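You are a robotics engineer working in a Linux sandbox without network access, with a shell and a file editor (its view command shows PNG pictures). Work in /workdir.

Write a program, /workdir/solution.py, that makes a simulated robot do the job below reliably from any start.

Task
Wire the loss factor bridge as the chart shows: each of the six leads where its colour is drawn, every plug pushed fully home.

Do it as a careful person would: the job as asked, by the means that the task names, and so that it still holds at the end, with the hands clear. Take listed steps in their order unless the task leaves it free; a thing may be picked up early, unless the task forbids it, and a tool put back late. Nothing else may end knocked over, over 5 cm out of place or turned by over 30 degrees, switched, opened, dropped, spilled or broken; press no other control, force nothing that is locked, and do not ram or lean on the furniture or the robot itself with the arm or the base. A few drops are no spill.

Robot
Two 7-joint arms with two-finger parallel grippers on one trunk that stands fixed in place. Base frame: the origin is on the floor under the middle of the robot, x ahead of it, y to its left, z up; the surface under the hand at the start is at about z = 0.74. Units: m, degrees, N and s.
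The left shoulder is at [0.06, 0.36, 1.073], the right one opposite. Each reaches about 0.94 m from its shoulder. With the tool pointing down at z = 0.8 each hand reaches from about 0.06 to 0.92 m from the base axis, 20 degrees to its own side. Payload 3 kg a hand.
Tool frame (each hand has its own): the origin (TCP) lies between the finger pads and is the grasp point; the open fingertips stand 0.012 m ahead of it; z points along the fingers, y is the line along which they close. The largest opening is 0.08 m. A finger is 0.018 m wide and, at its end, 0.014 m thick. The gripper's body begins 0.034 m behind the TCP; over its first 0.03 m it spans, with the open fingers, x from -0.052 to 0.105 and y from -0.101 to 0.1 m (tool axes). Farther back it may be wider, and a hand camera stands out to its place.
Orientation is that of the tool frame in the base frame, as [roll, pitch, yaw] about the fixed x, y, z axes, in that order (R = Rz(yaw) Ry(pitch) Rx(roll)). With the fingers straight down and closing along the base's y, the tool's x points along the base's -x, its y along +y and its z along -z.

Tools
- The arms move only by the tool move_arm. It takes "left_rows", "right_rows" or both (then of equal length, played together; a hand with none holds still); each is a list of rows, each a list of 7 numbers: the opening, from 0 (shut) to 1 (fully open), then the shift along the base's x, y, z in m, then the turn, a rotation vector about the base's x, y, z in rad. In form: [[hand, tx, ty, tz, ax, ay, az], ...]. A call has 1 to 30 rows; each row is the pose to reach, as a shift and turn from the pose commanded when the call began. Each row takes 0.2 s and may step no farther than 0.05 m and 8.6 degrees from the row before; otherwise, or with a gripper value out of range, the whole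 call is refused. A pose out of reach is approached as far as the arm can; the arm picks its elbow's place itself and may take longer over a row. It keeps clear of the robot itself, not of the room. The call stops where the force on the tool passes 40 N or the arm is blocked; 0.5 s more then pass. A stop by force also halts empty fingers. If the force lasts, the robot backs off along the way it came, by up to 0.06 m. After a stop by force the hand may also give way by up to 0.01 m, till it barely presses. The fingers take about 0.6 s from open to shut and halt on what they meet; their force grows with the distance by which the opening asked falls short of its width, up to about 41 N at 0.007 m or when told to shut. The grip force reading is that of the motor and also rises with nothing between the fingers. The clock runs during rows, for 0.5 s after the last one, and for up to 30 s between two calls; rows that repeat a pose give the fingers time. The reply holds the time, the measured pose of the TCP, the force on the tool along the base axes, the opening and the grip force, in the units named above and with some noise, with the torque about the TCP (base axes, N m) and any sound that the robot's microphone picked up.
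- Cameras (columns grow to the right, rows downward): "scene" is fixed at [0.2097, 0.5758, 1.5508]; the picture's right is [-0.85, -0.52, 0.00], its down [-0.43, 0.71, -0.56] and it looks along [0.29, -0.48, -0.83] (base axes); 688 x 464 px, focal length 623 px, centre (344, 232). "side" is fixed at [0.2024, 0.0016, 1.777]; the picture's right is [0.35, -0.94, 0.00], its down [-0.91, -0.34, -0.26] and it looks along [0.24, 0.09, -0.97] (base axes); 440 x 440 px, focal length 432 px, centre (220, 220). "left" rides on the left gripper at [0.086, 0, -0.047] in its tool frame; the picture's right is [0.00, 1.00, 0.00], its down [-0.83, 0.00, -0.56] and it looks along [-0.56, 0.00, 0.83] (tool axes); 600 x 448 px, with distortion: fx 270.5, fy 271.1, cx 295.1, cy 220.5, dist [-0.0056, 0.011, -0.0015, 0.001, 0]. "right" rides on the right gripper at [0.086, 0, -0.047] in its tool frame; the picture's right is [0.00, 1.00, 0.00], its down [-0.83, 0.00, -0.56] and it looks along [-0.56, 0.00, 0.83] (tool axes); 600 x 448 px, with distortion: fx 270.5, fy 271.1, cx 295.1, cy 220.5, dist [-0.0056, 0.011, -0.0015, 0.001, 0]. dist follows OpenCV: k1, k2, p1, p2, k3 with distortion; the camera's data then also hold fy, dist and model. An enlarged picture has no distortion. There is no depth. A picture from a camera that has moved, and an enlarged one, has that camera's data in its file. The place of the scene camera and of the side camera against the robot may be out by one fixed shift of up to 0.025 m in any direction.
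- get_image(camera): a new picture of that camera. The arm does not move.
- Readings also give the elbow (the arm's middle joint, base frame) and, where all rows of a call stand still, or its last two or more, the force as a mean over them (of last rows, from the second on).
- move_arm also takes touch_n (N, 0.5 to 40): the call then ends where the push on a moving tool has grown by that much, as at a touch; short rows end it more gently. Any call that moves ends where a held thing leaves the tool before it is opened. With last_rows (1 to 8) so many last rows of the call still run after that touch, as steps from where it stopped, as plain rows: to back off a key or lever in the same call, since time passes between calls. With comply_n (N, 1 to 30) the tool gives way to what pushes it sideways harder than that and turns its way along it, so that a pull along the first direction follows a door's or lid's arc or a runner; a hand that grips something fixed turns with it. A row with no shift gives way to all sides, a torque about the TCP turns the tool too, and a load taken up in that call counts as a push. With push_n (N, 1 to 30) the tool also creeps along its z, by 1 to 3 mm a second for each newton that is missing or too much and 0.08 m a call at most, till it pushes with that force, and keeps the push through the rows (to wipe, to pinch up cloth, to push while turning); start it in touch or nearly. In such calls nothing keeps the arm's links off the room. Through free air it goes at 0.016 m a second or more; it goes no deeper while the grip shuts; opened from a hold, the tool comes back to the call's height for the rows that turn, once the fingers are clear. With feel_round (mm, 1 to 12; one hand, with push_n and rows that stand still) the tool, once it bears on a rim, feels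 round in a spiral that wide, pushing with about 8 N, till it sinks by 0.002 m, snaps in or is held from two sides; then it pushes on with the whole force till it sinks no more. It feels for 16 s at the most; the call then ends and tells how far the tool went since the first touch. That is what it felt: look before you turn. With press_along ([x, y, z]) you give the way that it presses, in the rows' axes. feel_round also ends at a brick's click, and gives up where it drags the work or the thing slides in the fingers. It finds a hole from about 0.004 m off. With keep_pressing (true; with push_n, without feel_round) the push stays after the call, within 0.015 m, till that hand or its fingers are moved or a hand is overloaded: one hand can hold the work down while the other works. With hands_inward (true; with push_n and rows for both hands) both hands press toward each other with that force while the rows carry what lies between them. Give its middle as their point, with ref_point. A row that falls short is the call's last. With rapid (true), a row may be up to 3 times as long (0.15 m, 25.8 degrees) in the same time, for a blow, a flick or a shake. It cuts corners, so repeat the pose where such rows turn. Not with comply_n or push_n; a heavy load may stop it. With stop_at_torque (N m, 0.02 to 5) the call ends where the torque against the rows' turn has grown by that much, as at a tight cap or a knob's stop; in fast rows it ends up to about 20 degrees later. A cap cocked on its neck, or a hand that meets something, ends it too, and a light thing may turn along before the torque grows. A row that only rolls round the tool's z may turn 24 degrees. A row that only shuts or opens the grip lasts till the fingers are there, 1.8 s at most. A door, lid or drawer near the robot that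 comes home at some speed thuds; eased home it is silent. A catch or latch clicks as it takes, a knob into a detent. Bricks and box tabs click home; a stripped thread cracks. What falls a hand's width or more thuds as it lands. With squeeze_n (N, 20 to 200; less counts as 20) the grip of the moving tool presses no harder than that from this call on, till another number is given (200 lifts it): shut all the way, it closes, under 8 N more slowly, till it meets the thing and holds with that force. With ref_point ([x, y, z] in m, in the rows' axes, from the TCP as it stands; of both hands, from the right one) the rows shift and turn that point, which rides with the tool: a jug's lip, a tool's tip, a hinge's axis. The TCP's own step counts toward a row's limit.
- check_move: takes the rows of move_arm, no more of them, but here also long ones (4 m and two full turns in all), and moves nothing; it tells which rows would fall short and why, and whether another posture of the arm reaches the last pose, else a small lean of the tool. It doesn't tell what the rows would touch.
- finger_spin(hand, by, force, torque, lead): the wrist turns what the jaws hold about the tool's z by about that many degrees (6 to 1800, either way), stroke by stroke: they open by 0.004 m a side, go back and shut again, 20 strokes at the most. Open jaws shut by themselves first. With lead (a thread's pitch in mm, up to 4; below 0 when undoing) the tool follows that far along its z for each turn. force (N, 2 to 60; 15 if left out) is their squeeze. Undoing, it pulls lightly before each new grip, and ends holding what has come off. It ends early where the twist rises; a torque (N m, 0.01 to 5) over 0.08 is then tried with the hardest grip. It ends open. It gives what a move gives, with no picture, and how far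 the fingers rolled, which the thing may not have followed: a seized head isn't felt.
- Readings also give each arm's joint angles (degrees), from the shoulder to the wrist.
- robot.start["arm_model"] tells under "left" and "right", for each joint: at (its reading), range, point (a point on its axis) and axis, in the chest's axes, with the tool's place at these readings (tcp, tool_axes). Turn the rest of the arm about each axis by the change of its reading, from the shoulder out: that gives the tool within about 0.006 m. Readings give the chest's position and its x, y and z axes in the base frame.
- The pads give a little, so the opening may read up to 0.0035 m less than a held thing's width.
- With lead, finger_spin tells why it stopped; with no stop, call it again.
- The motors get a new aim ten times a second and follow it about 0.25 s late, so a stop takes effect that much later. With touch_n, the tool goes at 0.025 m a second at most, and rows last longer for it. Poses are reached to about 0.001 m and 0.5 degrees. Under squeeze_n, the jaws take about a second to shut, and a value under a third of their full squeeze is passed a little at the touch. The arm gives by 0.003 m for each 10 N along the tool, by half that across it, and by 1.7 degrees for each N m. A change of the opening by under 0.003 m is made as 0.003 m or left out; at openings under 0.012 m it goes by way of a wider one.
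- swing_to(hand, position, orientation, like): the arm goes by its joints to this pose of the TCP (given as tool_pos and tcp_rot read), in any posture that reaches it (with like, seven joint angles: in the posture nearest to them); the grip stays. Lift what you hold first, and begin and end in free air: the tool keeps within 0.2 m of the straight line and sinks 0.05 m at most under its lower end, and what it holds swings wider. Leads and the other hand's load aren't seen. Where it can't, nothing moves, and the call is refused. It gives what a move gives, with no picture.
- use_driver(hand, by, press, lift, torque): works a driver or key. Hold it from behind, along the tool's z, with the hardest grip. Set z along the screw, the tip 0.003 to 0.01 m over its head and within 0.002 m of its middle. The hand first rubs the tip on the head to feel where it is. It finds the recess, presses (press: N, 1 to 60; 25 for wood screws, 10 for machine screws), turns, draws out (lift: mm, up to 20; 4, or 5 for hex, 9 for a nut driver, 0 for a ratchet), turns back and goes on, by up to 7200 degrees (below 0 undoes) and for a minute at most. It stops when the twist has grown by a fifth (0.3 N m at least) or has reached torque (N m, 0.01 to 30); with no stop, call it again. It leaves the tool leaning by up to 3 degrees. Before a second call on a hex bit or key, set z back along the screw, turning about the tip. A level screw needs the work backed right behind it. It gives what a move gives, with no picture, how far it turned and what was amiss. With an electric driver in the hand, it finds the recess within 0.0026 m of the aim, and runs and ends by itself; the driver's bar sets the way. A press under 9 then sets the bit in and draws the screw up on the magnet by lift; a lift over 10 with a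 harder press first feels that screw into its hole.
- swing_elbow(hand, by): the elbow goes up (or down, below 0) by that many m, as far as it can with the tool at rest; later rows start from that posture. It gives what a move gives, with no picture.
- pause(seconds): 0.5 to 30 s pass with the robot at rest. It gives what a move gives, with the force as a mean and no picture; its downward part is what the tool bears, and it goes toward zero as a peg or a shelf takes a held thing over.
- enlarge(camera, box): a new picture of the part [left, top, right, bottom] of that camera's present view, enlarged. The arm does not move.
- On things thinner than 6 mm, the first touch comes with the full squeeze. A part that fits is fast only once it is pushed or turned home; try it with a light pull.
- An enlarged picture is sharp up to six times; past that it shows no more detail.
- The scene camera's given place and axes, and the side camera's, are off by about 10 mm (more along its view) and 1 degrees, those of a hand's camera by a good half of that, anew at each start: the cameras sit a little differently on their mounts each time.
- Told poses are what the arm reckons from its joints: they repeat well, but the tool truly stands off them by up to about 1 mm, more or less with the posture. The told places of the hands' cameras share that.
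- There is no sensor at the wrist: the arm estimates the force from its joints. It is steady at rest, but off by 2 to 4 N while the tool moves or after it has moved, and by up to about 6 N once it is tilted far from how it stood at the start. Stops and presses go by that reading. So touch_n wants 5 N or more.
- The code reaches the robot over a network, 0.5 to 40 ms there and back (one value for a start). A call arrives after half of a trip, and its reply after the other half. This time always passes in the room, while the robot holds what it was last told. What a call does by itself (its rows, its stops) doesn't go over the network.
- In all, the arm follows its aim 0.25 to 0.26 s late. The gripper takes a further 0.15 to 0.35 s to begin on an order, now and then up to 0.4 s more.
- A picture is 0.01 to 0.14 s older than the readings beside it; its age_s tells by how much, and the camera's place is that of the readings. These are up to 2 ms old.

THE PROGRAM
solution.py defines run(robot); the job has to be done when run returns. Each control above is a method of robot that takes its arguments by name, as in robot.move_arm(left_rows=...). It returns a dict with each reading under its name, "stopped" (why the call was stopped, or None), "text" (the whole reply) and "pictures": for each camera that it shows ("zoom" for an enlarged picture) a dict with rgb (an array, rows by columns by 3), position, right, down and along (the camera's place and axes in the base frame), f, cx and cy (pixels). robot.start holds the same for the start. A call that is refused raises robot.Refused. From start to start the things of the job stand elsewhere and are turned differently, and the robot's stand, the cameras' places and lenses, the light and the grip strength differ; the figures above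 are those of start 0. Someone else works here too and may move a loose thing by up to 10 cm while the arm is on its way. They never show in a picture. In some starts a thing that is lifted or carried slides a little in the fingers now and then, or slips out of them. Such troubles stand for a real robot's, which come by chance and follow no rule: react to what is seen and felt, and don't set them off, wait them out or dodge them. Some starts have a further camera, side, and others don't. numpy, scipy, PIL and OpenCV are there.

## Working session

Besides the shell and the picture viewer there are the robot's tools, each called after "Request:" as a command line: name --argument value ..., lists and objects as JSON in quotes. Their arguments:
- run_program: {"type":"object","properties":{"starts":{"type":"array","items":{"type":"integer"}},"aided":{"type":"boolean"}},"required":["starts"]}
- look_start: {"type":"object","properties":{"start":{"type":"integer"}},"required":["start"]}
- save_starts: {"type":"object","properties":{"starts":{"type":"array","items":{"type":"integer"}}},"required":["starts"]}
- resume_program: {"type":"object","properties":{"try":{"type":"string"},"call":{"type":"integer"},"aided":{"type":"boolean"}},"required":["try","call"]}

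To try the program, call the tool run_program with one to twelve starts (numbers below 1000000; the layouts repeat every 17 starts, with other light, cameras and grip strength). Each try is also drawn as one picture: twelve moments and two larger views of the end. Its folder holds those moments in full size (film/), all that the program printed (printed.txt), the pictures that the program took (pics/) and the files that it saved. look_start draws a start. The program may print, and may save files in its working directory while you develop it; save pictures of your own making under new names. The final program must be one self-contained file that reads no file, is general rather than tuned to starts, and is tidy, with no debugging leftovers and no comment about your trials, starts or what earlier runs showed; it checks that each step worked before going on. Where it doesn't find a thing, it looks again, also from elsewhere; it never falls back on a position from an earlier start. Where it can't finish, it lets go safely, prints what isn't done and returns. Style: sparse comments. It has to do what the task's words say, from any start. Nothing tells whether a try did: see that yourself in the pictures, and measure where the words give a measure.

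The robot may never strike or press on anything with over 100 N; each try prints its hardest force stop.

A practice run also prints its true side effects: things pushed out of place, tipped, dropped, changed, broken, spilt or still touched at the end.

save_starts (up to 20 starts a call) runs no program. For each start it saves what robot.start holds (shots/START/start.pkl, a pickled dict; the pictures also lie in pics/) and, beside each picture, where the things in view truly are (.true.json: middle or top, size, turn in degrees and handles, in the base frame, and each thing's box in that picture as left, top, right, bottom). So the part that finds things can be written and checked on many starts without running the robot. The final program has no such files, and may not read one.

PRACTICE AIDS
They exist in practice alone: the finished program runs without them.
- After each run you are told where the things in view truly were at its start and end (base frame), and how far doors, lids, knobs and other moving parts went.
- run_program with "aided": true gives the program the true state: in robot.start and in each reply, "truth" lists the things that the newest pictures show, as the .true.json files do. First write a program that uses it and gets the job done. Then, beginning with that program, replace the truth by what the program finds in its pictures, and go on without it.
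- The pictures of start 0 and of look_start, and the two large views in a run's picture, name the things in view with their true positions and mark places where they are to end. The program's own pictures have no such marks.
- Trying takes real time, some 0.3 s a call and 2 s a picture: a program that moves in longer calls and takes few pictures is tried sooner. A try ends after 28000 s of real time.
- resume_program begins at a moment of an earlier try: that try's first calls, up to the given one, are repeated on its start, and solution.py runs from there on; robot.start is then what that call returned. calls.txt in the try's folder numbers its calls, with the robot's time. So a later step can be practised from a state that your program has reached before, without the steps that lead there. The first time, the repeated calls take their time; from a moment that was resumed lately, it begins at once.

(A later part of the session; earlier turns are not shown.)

Request:
run_program --starts '[81,98,84,77,78,80,83,76,85,71,82,75]'

```text
start 81: the program ran to its end; ended at 1457 s after 1012 calls; force stops 0; side effects: none; picture: runs/024_start81/film.png
truly, at the start (base frame, m): yellow test lead middle [0.316, 0.458, 0.743]; yellow test plug middle [0.457, 0.453, 0.748], turned -107.0 degrees; yellow test plug middle [0.445, 0.392, 0.748], turned -106.0 degrees; red test lead middle [0.427, 0.398, 0.743]; red test plug middle [0.564, 0.352, 0.748], turned -121.0 degrees; red test plug middle [0.528, 0.297, 0.748], turned -120.0 degrees; black test lead middle [0.427, 0.229, 0.743]; black test plug middle [0.57, 0.237, 0.748], turned -100.0 degrees; black test plug middle [0.558, 0.172, 0.748], turned -100.0 degrees; green test lead middle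 [0.386, 0.0, 0.743]; green test plug middle [0.512, 0.067, 0.748], turned -75.0 degrees; green test plug middle [0.529, 0.004, 0.748], turned -75.0 degrees; red test lead middle [0.439, -0.105, 0.744]; red test plug middle [0.57, -0.046, 0.748], turned -79.0 degrees; red test plug middle [0.582, -0.111, 0.748], turned -79.0 degrees; blue test lead middle [0.342, -0.145, 0.743]
truly, at the end (base frame, m): yellow test lead middle [0.476, -0.104, 0.759]; yellow test plug middle [0.611, -0.043, 0.78], turned -90.0 degrees; yellow test plug middle [0.611, -0.17, 0.78], turned -90.0 degrees; red test lead middle [0.478, 0.325, 0.757]; red test plug middle [0.611, 0.402, 0.78], turned -90.0 degrees; red test plug middle [0.611, 0.247, 0.78], turned -90.0 degrees; black test lead middle [0.486, 0.202, 0.755]; black test plug middle [0.611, 0.318, 0.78], turned -90.0 degrees; black test plug middle [0.611, 0.083, 0.78], turned -90.0 degrees; green test lead middle [0.478, 0.08, 0.756]; green test plug middle [0.611, 0.159, 0.78], turned -90.0 degrees; green test plug middle [0.611, -0.001, 0.78], turned -90.0 degrees; red test lead middle [0.503, 0.039, 0.763]; red test plug middle [0.611, 0.203, 0.78], turned -89.0 degrees; red test plug middle [0.611, -0.124, 0.78], turned -90.0 degrees; blue test lead middle [0.501, 0.195, 0.767]
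[562] the red plug slipped out of the right hand
[1012] All six leads are wired.

start 98: the program ran to its end; ended at 1392 s after 983 calls; force stops 0; side effects: none; picture: runs/024_start98/film.png
truly, at the start (base frame, m): yellow test lead middle [0.316, 0.458, 0.743]; yellow test plug middle [0.457, 0.453, 0.748], turned -107.0 degrees; yellow test plug middle [0.445, 0.392, 0.748], turned -106.0 degrees; red test lead middle [0.427, 0.398, 0.743]; red test plug middle [0.564, 0.352, 0.748], turned -121.0 degrees; red test plug middle [0.528, 0.297, 0.748], turned -120.0 degrees; black test lead middle [0.427, 0.229, 0.743]; black test plug middle [0.57, 0.237, 0.748], turned -100.0 degrees; black test plug middle [0.558, 0.172, 0.748], turned -100.0 degrees; green test lead middle [0.386, 0.0, 0.743]; green test plug middle [0.512, 0.067, 0.748], turned -75.0 degrees; green test plug middle [0.529, 0.004, 0.748], turned -75.0 degrees; red test lead middle [0.439, -0.105, 0.744]; red test plug middle [0.57, -0.046, 0.748], turned -79.0 degrees; red test plug middle [0.582, -0.111, 0.748], turned -79.0 degrees; blue test lead middle [0.342, -0.145, 0.743]
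truly, at the end (base frame, m): yellow test lead middle [0.475, -0.108, 0.759]; yellow test plug middle [0.611, -0.043, 0.78], turned -90.0 degrees; yellow test plug middle [0.611, -0.17, 0.78], turned -90.0 degrees; red test lead middle [0.477, 0.324, 0.758]; red test plug middle [0.611, 0.402, 0.78], turned -90.0 degrees; red test plug middle [0.611, 0.247, 0.78], turned -90.0 degrees; black test lead middle [0.486, 0.198, 0.755]; black test plug middle [0.611, 0.318, 0.78], turned -90.0 degrees; black test plug middle [0.611, 0.083, 0.78], turned -90.0 degrees; green test lead middle [0.478, 0.08, 0.755]; green test plug middle [0.611, 0.159, 0.78], turned -90.0 degrees; green test plug middle [0.611, -0.001, 0.78], turned -90.0 degrees; red test lead middle [0.503, 0.039, 0.761]; red test plug middle [0.611, 0.203, 0.78], turned -89.0 degrees; red test plug middle [0.611, -0.124, 0.78], turned -90.0 degrees; blue test lead middle [0.502, 0.191, 0.767]
[983] All six leads are wired.

start 84: the program ran to its end; ended at 1207 s after 864 calls; force stops 0; side effects: none; picture: runs/024_start84/film.png
truly, at the start (base frame, m): yellow test lead middle [0.482, 0.314, 0.743]; yellow test plug middle [0.596, 0.403, 0.748], turned -64.0 degrees; yellow test plug middle [0.62, 0.342, 0.748], turned -64.0 degrees; red test lead middle [0.365, 0.231, 0.744]; red test plug middle [0.507, 0.255, 0.748], turned -95.0 degrees; red test plug middle [0.5, 0.184, 0.748], turned -95.0 degrees; black test lead middle [0.392, 0.116, 0.743]; black test plug middle [0.534, 0.1, 0.748], turned -110.0 degrees; black test plug middle [0.511, 0.038, 0.748], turned -110.0 degrees; green test lead middle [0.389, -0.035, 0.743]; green test plug middle [0.532,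 -0.026, 0.748], turned -100.0 degrees; green test plug middle [0.521, -0.091, 0.748], turned -100.0 degrees; red test lead middle [0.438, -0.249, 0.744]; red test plug middle [0.555, -0.166, 0.748], turned -68.0 degrees; red test plug middle [0.58, -0.228, 0.748], turned -68.0 degrees; blue test lead middle [0.474, -0.322, 0.744]
truly, at the end (base frame, m): yellow test lead middle [0.476, -0.207, 0.77]; yellow test plug middle [0.611, -0.27, 0.78], turned 90.0 degrees; yellow test plug middle [0.611, -0.143, 0.78], turned 90.0 degrees; red test lead middle [0.477, 0.226, 0.757]; red test plug middle [0.611, 0.302, 0.78], turned -90.0 degrees; red test plug middle [0.611, 0.147, 0.78], turned -90.0 degrees; black test lead middle [0.485, 0.101, 0.757]; black test plug middle [0.611, 0.218, 0.78], turned -90.0 degrees; black test plug middle [0.611, -0.017, 0.78], turned -90.0 degrees; green test lead middle [0.478, -0.023, 0.755]; green test plug middle [0.611, 0.059, 0.78], turned -90.0 degrees; green test plug middle [0.611, -0.101, 0.78], turned -90.0 degrees; red test lead middle [0.505, -0.062, 0.765]; red test plug middle [0.611, 0.103, 0.78], turned -89.0 degrees; red test plug middle [0.611, -0.224, 0.78], turned -90.0 degrees; blue test lead middle [0.501, 0.107, 0.764]
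[864] All six leads are wired.

start 77: the program ran to its end; ended at 2542 s after 1967 calls; force stops 0; side effects: none; picture: runs/024_start77/film.png
truly, at the start (base frame, m): yellow test lead middle [0.447, 0.439, 0.743]; yellow test plug middle [0.585, 0.401, 0.748], turned -119.0 degrees; yellow test plug middle [0.553, 0.343, 0.748], turned -119.0 degrees; red test lead middle [0.436, 0.174, 0.745]; red test plug middle [0.544, 0.257, 0.748], turned -71.0 degrees; red test plug middle [0.582, 0.204, 0.748], turned -66.0 degrees; black test lead middle [0.441, 0.125, 0.744]; black test plug middle [0.577, 0.077, 0.748], turned -120.0 degrees; black test plug middle [0.545, 0.029, 0.748], turned -118.0 degrees; green test lead middle [0.413, -0.053, 0.743]; green test plug middle [0.553, -0.022, 0.748], turned -91.0 degrees; green test plug middle [0.552, -0.088, 0.748], turned -91.0 degrees; red test lead middle [0.4, -0.191, 0.743]; red test plug middle [0.539, -0.158, 0.748], turned -90.0 degrees; red test plug middle [0.539, -0.224, 0.748], turned -90.0 degrees; blue test lead middle [0.484, -0.312, 0.743]
truly, at the end (base frame, m): yellow test lead middle [0.476, -0.198, 0.758]; yellow test plug middle [0.611, -0.143, 0.78], turned -90.0 degrees; yellow test plug middle [0.611, -0.27, 0.78], turned -90.0 degrees; red test lead middle [0.517, 0.162, 0.758]; red test plug middle [0.611, 0.302, 0.78], turned -90.0 degrees; red test plug middle [0.611, 0.147, 0.78], turned -90.0 degrees; black test lead middle [0.51, 0.093, 0.76]; black test plug middle [0.611, -0.017, 0.78], turned 90.0 degrees; black test plug middle [0.611, 0.218, 0.78], turned -90.0 degrees; green test lead middle [0.513, 0.008, 0.773]; green test plug middle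 [0.611, 0.059, 0.779], turned -90.0 degrees; green test plug middle [0.611, -0.101, 0.78], turned -90.0 degrees; red test lead middle [0.517, -0.045, 0.774]; red test plug middle [0.611, 0.103, 0.78], turned -90.0 degrees; red test plug middle [0.611, -0.224, 0.78], turned -91.0 degrees; blue test lead middle [0.501, 0.101, 0.762]
[1597] no loose plug can be found and reached
[1664] no loose plug can be found and reached
[1967] All six leads are wired.

start 78: the program ran to its end; ended at 1308 s after 938 calls; force stops 0; side effects: none; picture: runs/024_start78/film.png
truly, at the start (base frame, m): yellow test lead middle [0.38, 0.196, 0.743]; yellow test plug middle [0.504, 0.268, 0.748], turned -73.0 degrees; yellow test plug middle [0.522, 0.204, 0.748], turned -72.0 degrees; red test lead middle [0.486, 0.215, 0.744]; red test plug middle [0.628, 0.215, 0.748], turned -104.0 degrees; red test plug middle [0.614, 0.15, 0.748], turned -104.0 degrees; black test lead middle [0.351, -0.026, 0.743]; black test plug middle [0.468, 0.032, 0.75], turned 126.0 degrees; black test plug middle [0.492, -0.021, 0.748], turned 86.0 degrees; green test lead middle [0.504, 0.064, 0.743]; green test plug middle [0.638, 0.015, 0.748], turned -123.0 degrees; green test plug middle [0.602, -0.04, 0.748], turned -123.0 degrees; red test lead middle [0.425, -0.149, 0.743]; red test plug middle [0.568, -0.158, 0.748], turned -106.0 degrees; red test plug middle [0.549, -0.221, 0.748], turned -106.0 degrees; blue test lead middle [0.52, -0.39, 0.743]
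truly, at the end (base frame, m): yellow test lead middle [0.528, -0.216, 0.756]; yellow test plug middle [0.661, -0.143, 0.78], turned -90.0 degrees; yellow test plug middle [0.661, -0.27, 0.78], turned -90.0 degrees; red test lead middle [0.527, 0.226, 0.757]; red test plug middle [0.661, 0.302, 0.78], turned -90.0 degrees; red test plug middle [0.661, 0.147, 0.78], turned -90.0 degrees; black test lead middle [0.55, 0.099, 0.771]; black test plug middle [0.661, 0.218, 0.78], turned 90.0 degrees; black test plug middle [0.661, -0.017, 0.78], turned -91.0 degrees; green test lead middle [0.539, -0.033, 0.763]; green test plug middle [0.661, 0.059, 0.78], turned -90.0 degrees; green test plug middle [0.661, -0.101, 0.78], turned -90.0 degrees; red test lead middle [0.553, -0.055, 0.764]; red test plug middle [0.661, 0.103, 0.78], turned -89.0 degrees; red test plug middle [0.661, -0.224, 0.78], turned -91.0 degrees; blue test lead middle [0.55, 0.1, 0.777]
[106] the left arm did not get through: stopped in row 1 (left hand): the arm was blocked (arm near the robot's body); the commanded pose is now the measured one
[109] the left arm did not get through: stopped in row 1 (left hand): the arm was blocked (arm near the robot's body); the commanded pose is now the measured one
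[437] the left arm did not get through: stopped in row 1 (left hand): the force on the tool changed by as much as was asked; the commanded pose now lies on the row's line, as far along as the tool got
[938] All six leads are wired.

start 80: the program ran to its end; ended at 1150 s after 830 calls; force stops 0; side effects: none; picture: runs/024_start80/film.png
truly, at the start (base frame, m): yellow test lead middle [0.503, 0.28, 0.743]; yellow test plug middle [0.611, 0.374, 0.748], turned -62.0 degrees; yellow test plug middle [0.642, 0.315, 0.748], turned -62.0 degrees; red test lead middle [0.394, 0.121, 0.743]; red test plug middle [0.533, 0.159, 0.748], turned -88.0 degrees; red test plug middle [0.535, 0.093, 0.748], turned -88.0 degrees; black test lead middle [0.262, -0.036, 0.743]; black test plug middle [0.413, -0.023, 0.748], turned -98.0 degrees; black test plug middle [0.385, -0.089, 0.748], turned -93.0 degrees; green test lead middle [0.338, -0.085, 0.743]; green test plug middle [0.482, -0.079, 0.748], turned -100.0 degrees; green test plug middle [0.469, -0.143, 0.748], turned -102.0 degrees; red test lead middle [0.356, -0.205, 0.743]; red test plug middle [0.498, -0.186, 0.748], turned -96.0 degrees; red test plug middle [0.492, -0.252, 0.748], turned -96.0 degrees; blue test lead middle [0.402, -0.502, 0.743]
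truly, at the end (base frame, m): yellow test lead middle [0.435, -0.258, 0.757]; yellow test plug middle [0.561, -0.32, 0.78], turned -90.0 degrees; yellow test plug middle [0.561, -0.193, 0.78], turned -90.0 degrees; red test lead middle [0.427, 0.176, 0.756]; red test plug middle [0.561, 0.252, 0.78], turned -90.0 degrees; red test plug middle [0.561, 0.097, 0.78], turned -90.0 degrees; black test lead middle [0.435, 0.05, 0.757]; black test plug middle [0.561, 0.168, 0.78], turned -90.0 degrees; black test plug middle [0.561, -0.067, 0.78], turned -90.0 degrees; green test lead middle [0.43, -0.059, 0.754]; green test plug middle [0.561, 0.009, 0.78], turned -90.0 degrees; green test plug middle [0.561, -0.151, 0.78], turned -90.0 degrees; red test lead middle [0.454, -0.11, 0.76]; red test plug middle [0.561, 0.053, 0.78], turned -90.0 degrees; red test plug middle [0.561, -0.274, 0.78], turned -90.0 degrees; blue test lead middle [0.451, 0.048, 0.762]
[830] All six leads are wired.

start 83: the program ran to its end; ended at 1152 s after 834 calls; force stops 0; side effects: none; picture: runs/024_start83/film.png
truly, at the start (base frame, m): yellow test lead middle [0.285, 0.208, 0.74]; yellow test plug middle [0.424, 0.237, 0.748], turned -92.0 degrees; yellow test plug middle [0.423, 0.171, 0.748], turned -92.0 degrees; red test lead middle [0.441, 0.174, 0.743]; red test plug middle [0.575, 0.226, 0.748], turned -82.0 degrees; red test plug middle [0.584, 0.16, 0.748], turned -82.0 degrees; black test lead middle [0.318, -0.012, 0.743]; black test plug middle [0.46, -0.032, 0.748], turned -111.0 degrees; black test plug middle [0.436, -0.094, 0.748], turned -111.0 degrees; green test lead middle [0.426, -0.104, 0.743]; green test plug middle [0.553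, -0.038, 0.748], turned -76.0 degrees; green test plug middle [0.569, -0.102, 0.748], turned -76.0 degrees; red test lead middle [0.415, -0.199, 0.743]; red test plug middle [0.556, -0.173, 0.748], turned -92.0 degrees; red test plug middle [0.553, -0.239, 0.748], turned -92.0 degrees; blue test lead middle [0.39, -0.337, 0.743]
truly, at the end (base frame, m): yellow test lead middle [0.486, -0.258, 0.767]; yellow test plug middle [0.611, -0.32, 0.78], turned -90.0 degrees; yellow test plug middle [0.611, -0.193, 0.78], turned 85.0 degrees; red test lead middle [0.477, 0.18, 0.756]; red test plug middle [0.611, 0.252, 0.78], turned -90.0 degrees; red test plug middle [0.611, 0.097, 0.78], turned -90.0 degrees; black test lead middle [0.485, 0.052, 0.757]; black test plug middle [0.611, 0.168, 0.78], turned -90.0 degrees; black test plug middle [0.611, -0.067, 0.78], turned -90.0 degrees; green test lead middle [0.48, -0.063, 0.754]; green test plug middle [0.611, 0.009, 0.78], turned -90.0 degrees; green test plug middle [0.611, -0.151, 0.78], turned -90.0 degrees; red test lead middle [0.504, -0.109, 0.76]; red test plug middle [0.611, 0.053, 0.78], turned -90.0 degrees; red test plug middle [0.611, -0.274, 0.78], turned -90.0 degrees; blue test lead middle [0.502, 0.047, 0.762]
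[834] All six leads are wired.

start 76: the program ran to its end; ended at 1122 s after 830 calls; force stops 0; side effects: none; picture: runs/024_start76/film.png
truly, at the start (base frame, m): yellow test lead middle [0.467, 0.498, 0.743]; yellow test plug middle [0.608, 0.476, 0.748], turned -112.0 degrees; yellow test plug middle [0.583, 0.415, 0.748], turned -112.0 degrees; red test lead middle [0.487, 0.354, 0.743]; red test plug middle [0.63, 0.349, 0.748], turned -105.0 degrees; red test plug middle [0.613, 0.286, 0.748], turned -105.0 degrees; black test lead middle [0.467, 0.205, 0.743]; black test plug middle [0.609, 0.225, 0.748], turned -95.0 degrees; black test plug middle [0.603, 0.159, 0.748], turned -95.0 degrees; green test lead middle [0.483, 0.092, 0.743]; green test plug middle [0.626, 0.094, 0.748], turned -102.0 degrees; green test plug middle [0.613, 0.03, 0.748], turned -102.0 degrees; red test lead middle [0.527, -0.074, 0.743]; red test plug middle [0.669, -0.058, 0.748], turned -97.0 degrees; red test plug middle [0.662, -0.124, 0.748], turned -97.0 degrees; blue test lead middle [0.592, -0.281, 0.743]
truly, at the end (base frame, m): yellow test lead middle [0.575, -0.109, 0.758]; yellow test plug middle [0.711, -0.043, 0.78], turned -90.0 degrees; yellow test plug middle [0.711, -0.17, 0.78], turned -90.0 degrees; red test lead middle [0.577, 0.326, 0.756]; red test plug middle [0.711, 0.402, 0.78], turned -90.0 degrees; red test plug middle [0.711, 0.247, 0.78], turned -90.0 degrees; black test lead middle [0.585, 0.199, 0.757]; black test plug middle [0.711, 0.318, 0.78], turned -90.0 degrees; black test plug middle [0.711, 0.083, 0.78], turned -90.0 degrees; green test lead middle [0.578, 0.077, 0.755]; green test plug middle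 [0.711, 0.159, 0.78], turned -90.0 degrees; green test plug middle [0.711, -0.001, 0.78], turned -90.0 degrees; red test lead middle [0.603, 0.041, 0.762]; red test plug middle [0.711, 0.203, 0.78], turned -90.0 degrees; red test plug middle [0.711, -0.124, 0.78], turned -90.0 degrees; blue test lead middle [0.601, 0.197, 0.762]
[830] All six leads are wired.

start 85: the program ran to its end; ended at 1148 s after 828 calls; force stops 0; side effects: none; picture: runs/024_start85/film.png
truly, at the start (base frame, m): yellow test lead middle [0.393, 0.399, 0.743]; yellow test plug middle [0.536, 0.4, 0.748], turned -103.0 degrees; yellow test plug middle [0.521, 0.336, 0.748], turned -103.0 degrees; red test lead middle [0.433, 0.141, 0.743]; red test plug middle [0.549, 0.226, 0.748], turned -67.0 degrees; red test plug middle [0.575, 0.165, 0.748], turned -67.0 degrees; black test lead middle [0.371, 0.09, 0.744]; black test plug middle [0.512, 0.118, 0.748], turned -92.0 degrees; black test plug middle [0.51, 0.052, 0.748], turned -92.0 degrees; green test lead middle [0.371, -0.104, 0.743]; green test plug middle [0.498, -0.037, 0.748], turned -76.0 degrees; green test plug middle [0.514, -0.101, 0.748], turned -76.0 degrees; red test lead middle [0.407, -0.256, 0.743]; red test plug middle [0.523, -0.173, 0.748], turned -68.0 degrees; red test plug middle [0.548, -0.234, 0.748], turned -68.0 degrees; blue test lead middle [0.477, -0.404, 0.743]
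truly, at the end (base frame, m): yellow test lead middle [0.476, -0.202, 0.757]; yellow test plug middle [0.611, -0.143, 0.78], turned -90.0 degrees; yellow test plug middle [0.611, -0.27, 0.78], turned -90.0 degrees; red test lead middle [0.478, 0.222, 0.755]; red test plug middle [0.611, 0.302, 0.78], turned -90.0 degrees; red test plug middle [0.611, 0.147, 0.78], turned -90.0 degrees; black test lead middle [0.486, 0.099, 0.756]; black test plug middle [0.611, 0.218, 0.78], turned -90.0 degrees; black test plug middle [0.611, -0.017, 0.78], turned -90.0 degrees; green test lead middle [0.478, -0.021, 0.756]; green test plug middle [0.611, 0.059, 0.78], turned -90.0 degrees; green test plug middle [0.611, -0.101, 0.78], turned -90.0 degrees; red test lead middle [0.503, -0.059, 0.761]; red test plug middle [0.611, 0.103, 0.78], turned -89.0 degrees; red test plug middle [0.611, -0.224, 0.78], turned -91.0 degrees; blue test lead middle [0.502, 0.097, 0.761]
[828] All six leads are wired.

start 71: the program ran to its end; ended at 1253 s after 893 calls; force stops 0; side effects: none; picture: runs/024_start71/film.png
truly, at the start (base frame, m): yellow test lead middle [0.435, 0.385, 0.743]; yellow test plug middle [0.575, 0.415, 0.748], turned -91.0 degrees; yellow test plug middle [0.573, 0.349, 0.748], turned -91.0 degrees; red test lead middle [0.358, 0.298, 0.743]; red test plug middle [0.497, 0.262, 0.748], turned -118.0 degrees; red test plug middle [0.466, 0.204, 0.748], turned -118.0 degrees; black test lead middle [0.429, 0.118, 0.744]; black test plug middle [0.569, 0.155, 0.748], turned -87.0 degrees; black test plug middle [0.569, 0.093, 0.748], turned -89.0 degrees; green test lead middle [0.402, 0.049, 0.744]; green test plug middle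 [0.541, 0.033, 0.748], turned -107.0 degrees; green test plug middle [0.527, -0.025, 0.748], turned -107.0 degrees; red test lead middle [0.439, -0.092, 0.743]; red test plug middle [0.581, -0.111, 0.748], turned -111.0 degrees; red test plug middle [0.558, -0.173, 0.748], turned -111.0 degrees; blue test lead middle [0.35, -0.281, 0.743]
truly, at the end (base frame, m): yellow test lead middle [0.489, -0.163, 0.757]; yellow test plug middle [0.611, -0.22, 0.78], turned -90.0 degrees; yellow test plug middle [0.611, -0.093, 0.78], turned -90.0 degrees; red test lead middle [0.477, 0.277, 0.756]; red test plug middle [0.611, 0.352, 0.78], turned -90.0 degrees; red test plug middle [0.611, 0.197, 0.78], turned -90.0 degrees; black test lead middle [0.499, 0.119, 0.757]; black test plug middle [0.611, 0.268, 0.78], turned -90.0 degrees; black test plug middle [0.611, 0.033, 0.78], turned -90.0 degrees; green test lead middle [0.494, 0.037, 0.761]; green test plug middle [0.611, -0.051, 0.78], turned -90.0 degrees; green test plug middle [0.611, 0.109, 0.78], turned -90.0 degrees; red test lead middle [0.506, -0.016, 0.759]; red test plug middle [0.611, 0.153, 0.78], turned -90.0 degrees; red test plug middle [0.611, -0.174, 0.78], turned -90.0 degrees; blue test lead middle [0.501, 0.148, 0.761]
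[893] All six leads are wired.

start 82: the program ran to its end; ended at 1219 s after 903 calls; force stops 0; side effects: none; picture: runs/024_start82/film.png
truly, at the start (base frame, m): yellow test lead middle [0.4, 0.41, 0.743]; yellow test plug middle [0.535, 0.362, 0.748], turned -123.0 degrees; yellow test plug middle [0.499, 0.307, 0.748], turned -123.0 degrees; red test lead middle [0.419, 0.267, 0.743]; red test plug middle [0.558, 0.23, 0.748], turned -118.0 degrees; red test plug middle [0.527, 0.172, 0.748], turned -118.0 degrees; black test lead middle [0.49, 0.012, 0.743]; black test plug middle [0.613, 0.085, 0.748], turned -73.0 degrees; black test plug middle [0.633, 0.022, 0.748], turned -73.0 degrees; green test lead middle [0.48, -0.076, 0.743]; green test plug middle [0.614, -0.026, 0.748], turned -83.0 degrees; green test plug middle [0.622, -0.091, 0.748], turned -83.0 degrees; red test lead middle [0.465, -0.219, 0.743]; red test plug middle [0.606, -0.174, 0.748], turned -83.0 degrees; red test plug middle [0.601, -0.24, 0.748], turned -84.0 degrees; blue test lead middle [0.37, -0.31, 0.743]
truly, at the end (base frame, m): yellow test lead middle [0.525, -0.208, 0.758]; yellow test plug middle [0.661, -0.143, 0.78], turned -90.0 degrees; yellow test plug middle [0.661, -0.27, 0.78], turned -90.0 degrees; red test lead middle [0.527, 0.226, 0.756]; red test plug middle [0.661, 0.302, 0.78], turned -90.0 degrees; red test plug middle [0.661, 0.147, 0.78], turned -90.0 degrees; black test lead middle [0.535, 0.1, 0.757]; black test plug middle [0.661, 0.218, 0.78], turned -90.0 degrees; black test plug middle [0.661, -0.017, 0.78], turned -90.0 degrees; green test lead middle [0.528, -0.02, 0.755]; green test plug middle [0.661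, 0.059, 0.78], turned -90.0 degrees; green test plug middle [0.661, -0.101, 0.78], turned -90.0 degrees; red test lead middle [0.553, -0.058, 0.761]; red test plug middle [0.661, 0.103, 0.78], turned -90.0 degrees; red test plug middle [0.661, -0.224, 0.78], turned -90.0 degrees; blue test lead middle [0.551, 0.096, 0.762]
[903] All six leads are wired.

start 75: the program ran to its end; ended at 1220 s after 885 calls; force stops 0; side effects: none; picture: runs/024_start75/film.png
truly, at the start (base frame, m): yellow test lead middle [0.477, 0.39, 0.743]; yellow test plug middle [0.616, 0.424, 0.748], turned -90.0 degrees; yellow test plug middle [0.616, 0.358, 0.748], turned -90.0 degrees; red test lead middle [0.441, 0.17, 0.745]; red test plug middle [0.544, 0.271, 0.748], turned -55.0 degrees; red test plug middle [0.579, 0.208, 0.748], turned -64.0 degrees; black test lead middle [0.463, 0.107, 0.743]; black test plug middle [0.616, 0.146, 0.748], turned -78.0 degrees; black test plug middle [0.584, 0.079, 0.748], turned -78.0 degrees; green test lead middle [0.49, 0.009, 0.743]; green test plug middle [0.631, 0.027, 0.748], turned -88.0 degrees; green test plug middle [0.626, -0.038, 0.748], turned -97.0 degrees; red test lead middle [0.454, -0.145, 0.743]; red test plug middle [0.595, -0.119, 0.748], turned -93.0 degrees; red test plug middle [0.592, -0.185, 0.748], turned -93.0 degrees; blue test lead middle [0.554, -0.298, 0.743]
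truly, at the end (base frame, m): yellow test lead middle [0.525, -0.159, 0.758]; yellow test plug middle [0.661, -0.094, 0.78], turned -88.0 degrees; yellow test plug middle [0.661, -0.22, 0.78], turned -90.0 degrees; red test lead middle [0.527, 0.276, 0.756]; red test plug middle [0.661, 0.352, 0.78], turned -90.0 degrees; red test plug middle [0.661, 0.197, 0.78], turned -90.0 degrees; black test lead middle [0.535, 0.151, 0.757]; black test plug middle [0.661, 0.268, 0.78], turned -90.0 degrees; black test plug middle [0.661, 0.033, 0.78], turned -90.0 degrees; green test lead middle [0.528, 0.03, 0.755]; green test plug middle [0.661, 0.109, 0.78], turned -90.0 degrees; green test plug middle [0.661, -0.051, 0.78], turned -90.0 degrees; red test lead middle [0.553, -0.009, 0.761]; red test plug middle [0.661, 0.153, 0.78], turned -89.0 degrees; red test plug middle [0.661, -0.174, 0.78], turned -91.0 degrees; blue test lead middle [0.551, 0.148, 0.762]
[885] All six leads are wired.
```

```bash
cd /workdir && for f in runs/024_*/dbg.txt; do echo "$(echo $f | cut -d/ -f2): $(grep '!!' $f | grep -v 'filled\|All six' | cut -c1-60 | sed 's/!! //' | tr '\n' ';') minseat $(grep seated $f | tail -12 | sed -E 's/.*\[ *(\S+) .*agree.*/\1/' | sort -g | head -1) pitch $(grep held: $f | sed -E 's/.*pitch (\S+).*/\1/' | sort -g | sed -n '1p;$p' | tr '\n' ' ')"; done
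```

```text
024_start71:  minseat -0.4 pitch -4.8 4.4 
024_start75:  minseat 0.1 pitch -1.3 6.9 
024_start76:  minseat 0. pitch -3.1 2.9 
024_start77: [231] again 3;[248] again 3;[393] cannot shift 2;[487] cannot shift 2;[578] cannot shift 2;[669] cannot shift 2;[740] cannot shift 2;[813] cannot shift 2;[893] cannot shift 2;[992] cannot shift 2;[1093] cannot shift 2;[1241] cannot shift 2;[1321] cannot shift 2;[1401] cannot shift 2;[1513] cannot shift 2;[1597] cannot shift 2;[1597] no loose plug can be found and reached;[1664] cannot shift 2;[1664] no loose plug can be found and reached;[1714] UNPLUG 6; minseat 0.1 pitch -7.2 0.8 
024_start78: [106] the left arm did not get through: stopped in row 1 ;[109] the left arm did not get through: stopped in row 1 ;[437] the left arm did not get through: stopped in row 1 ; minseat -0.2 pitch -4.0 1.2 
024_start80: [594] cannot shift 11;[594] cannot shift 9;[594] cannot shift 11;[642] cannot shift 11; minseat -0.2 pitch -2.7 2.7 
024_start81: [562] the red plug slipped out of the right hand; minseat 0. pitch -1.3 5.1 
024_start82:  minseat -0.3 pitch -3.6 0.6 
024_start83:  minseat 0.2 pitch -3.0 2.1 
024_start84: [474] cannot shift 1; minseat -0.2 pitch -0.9 4.9 
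024_start85:  minseat 0.1 pitch -3.5 0.7 
024_start98:  minseat 0.1 pitch -2.0 4.4 
```

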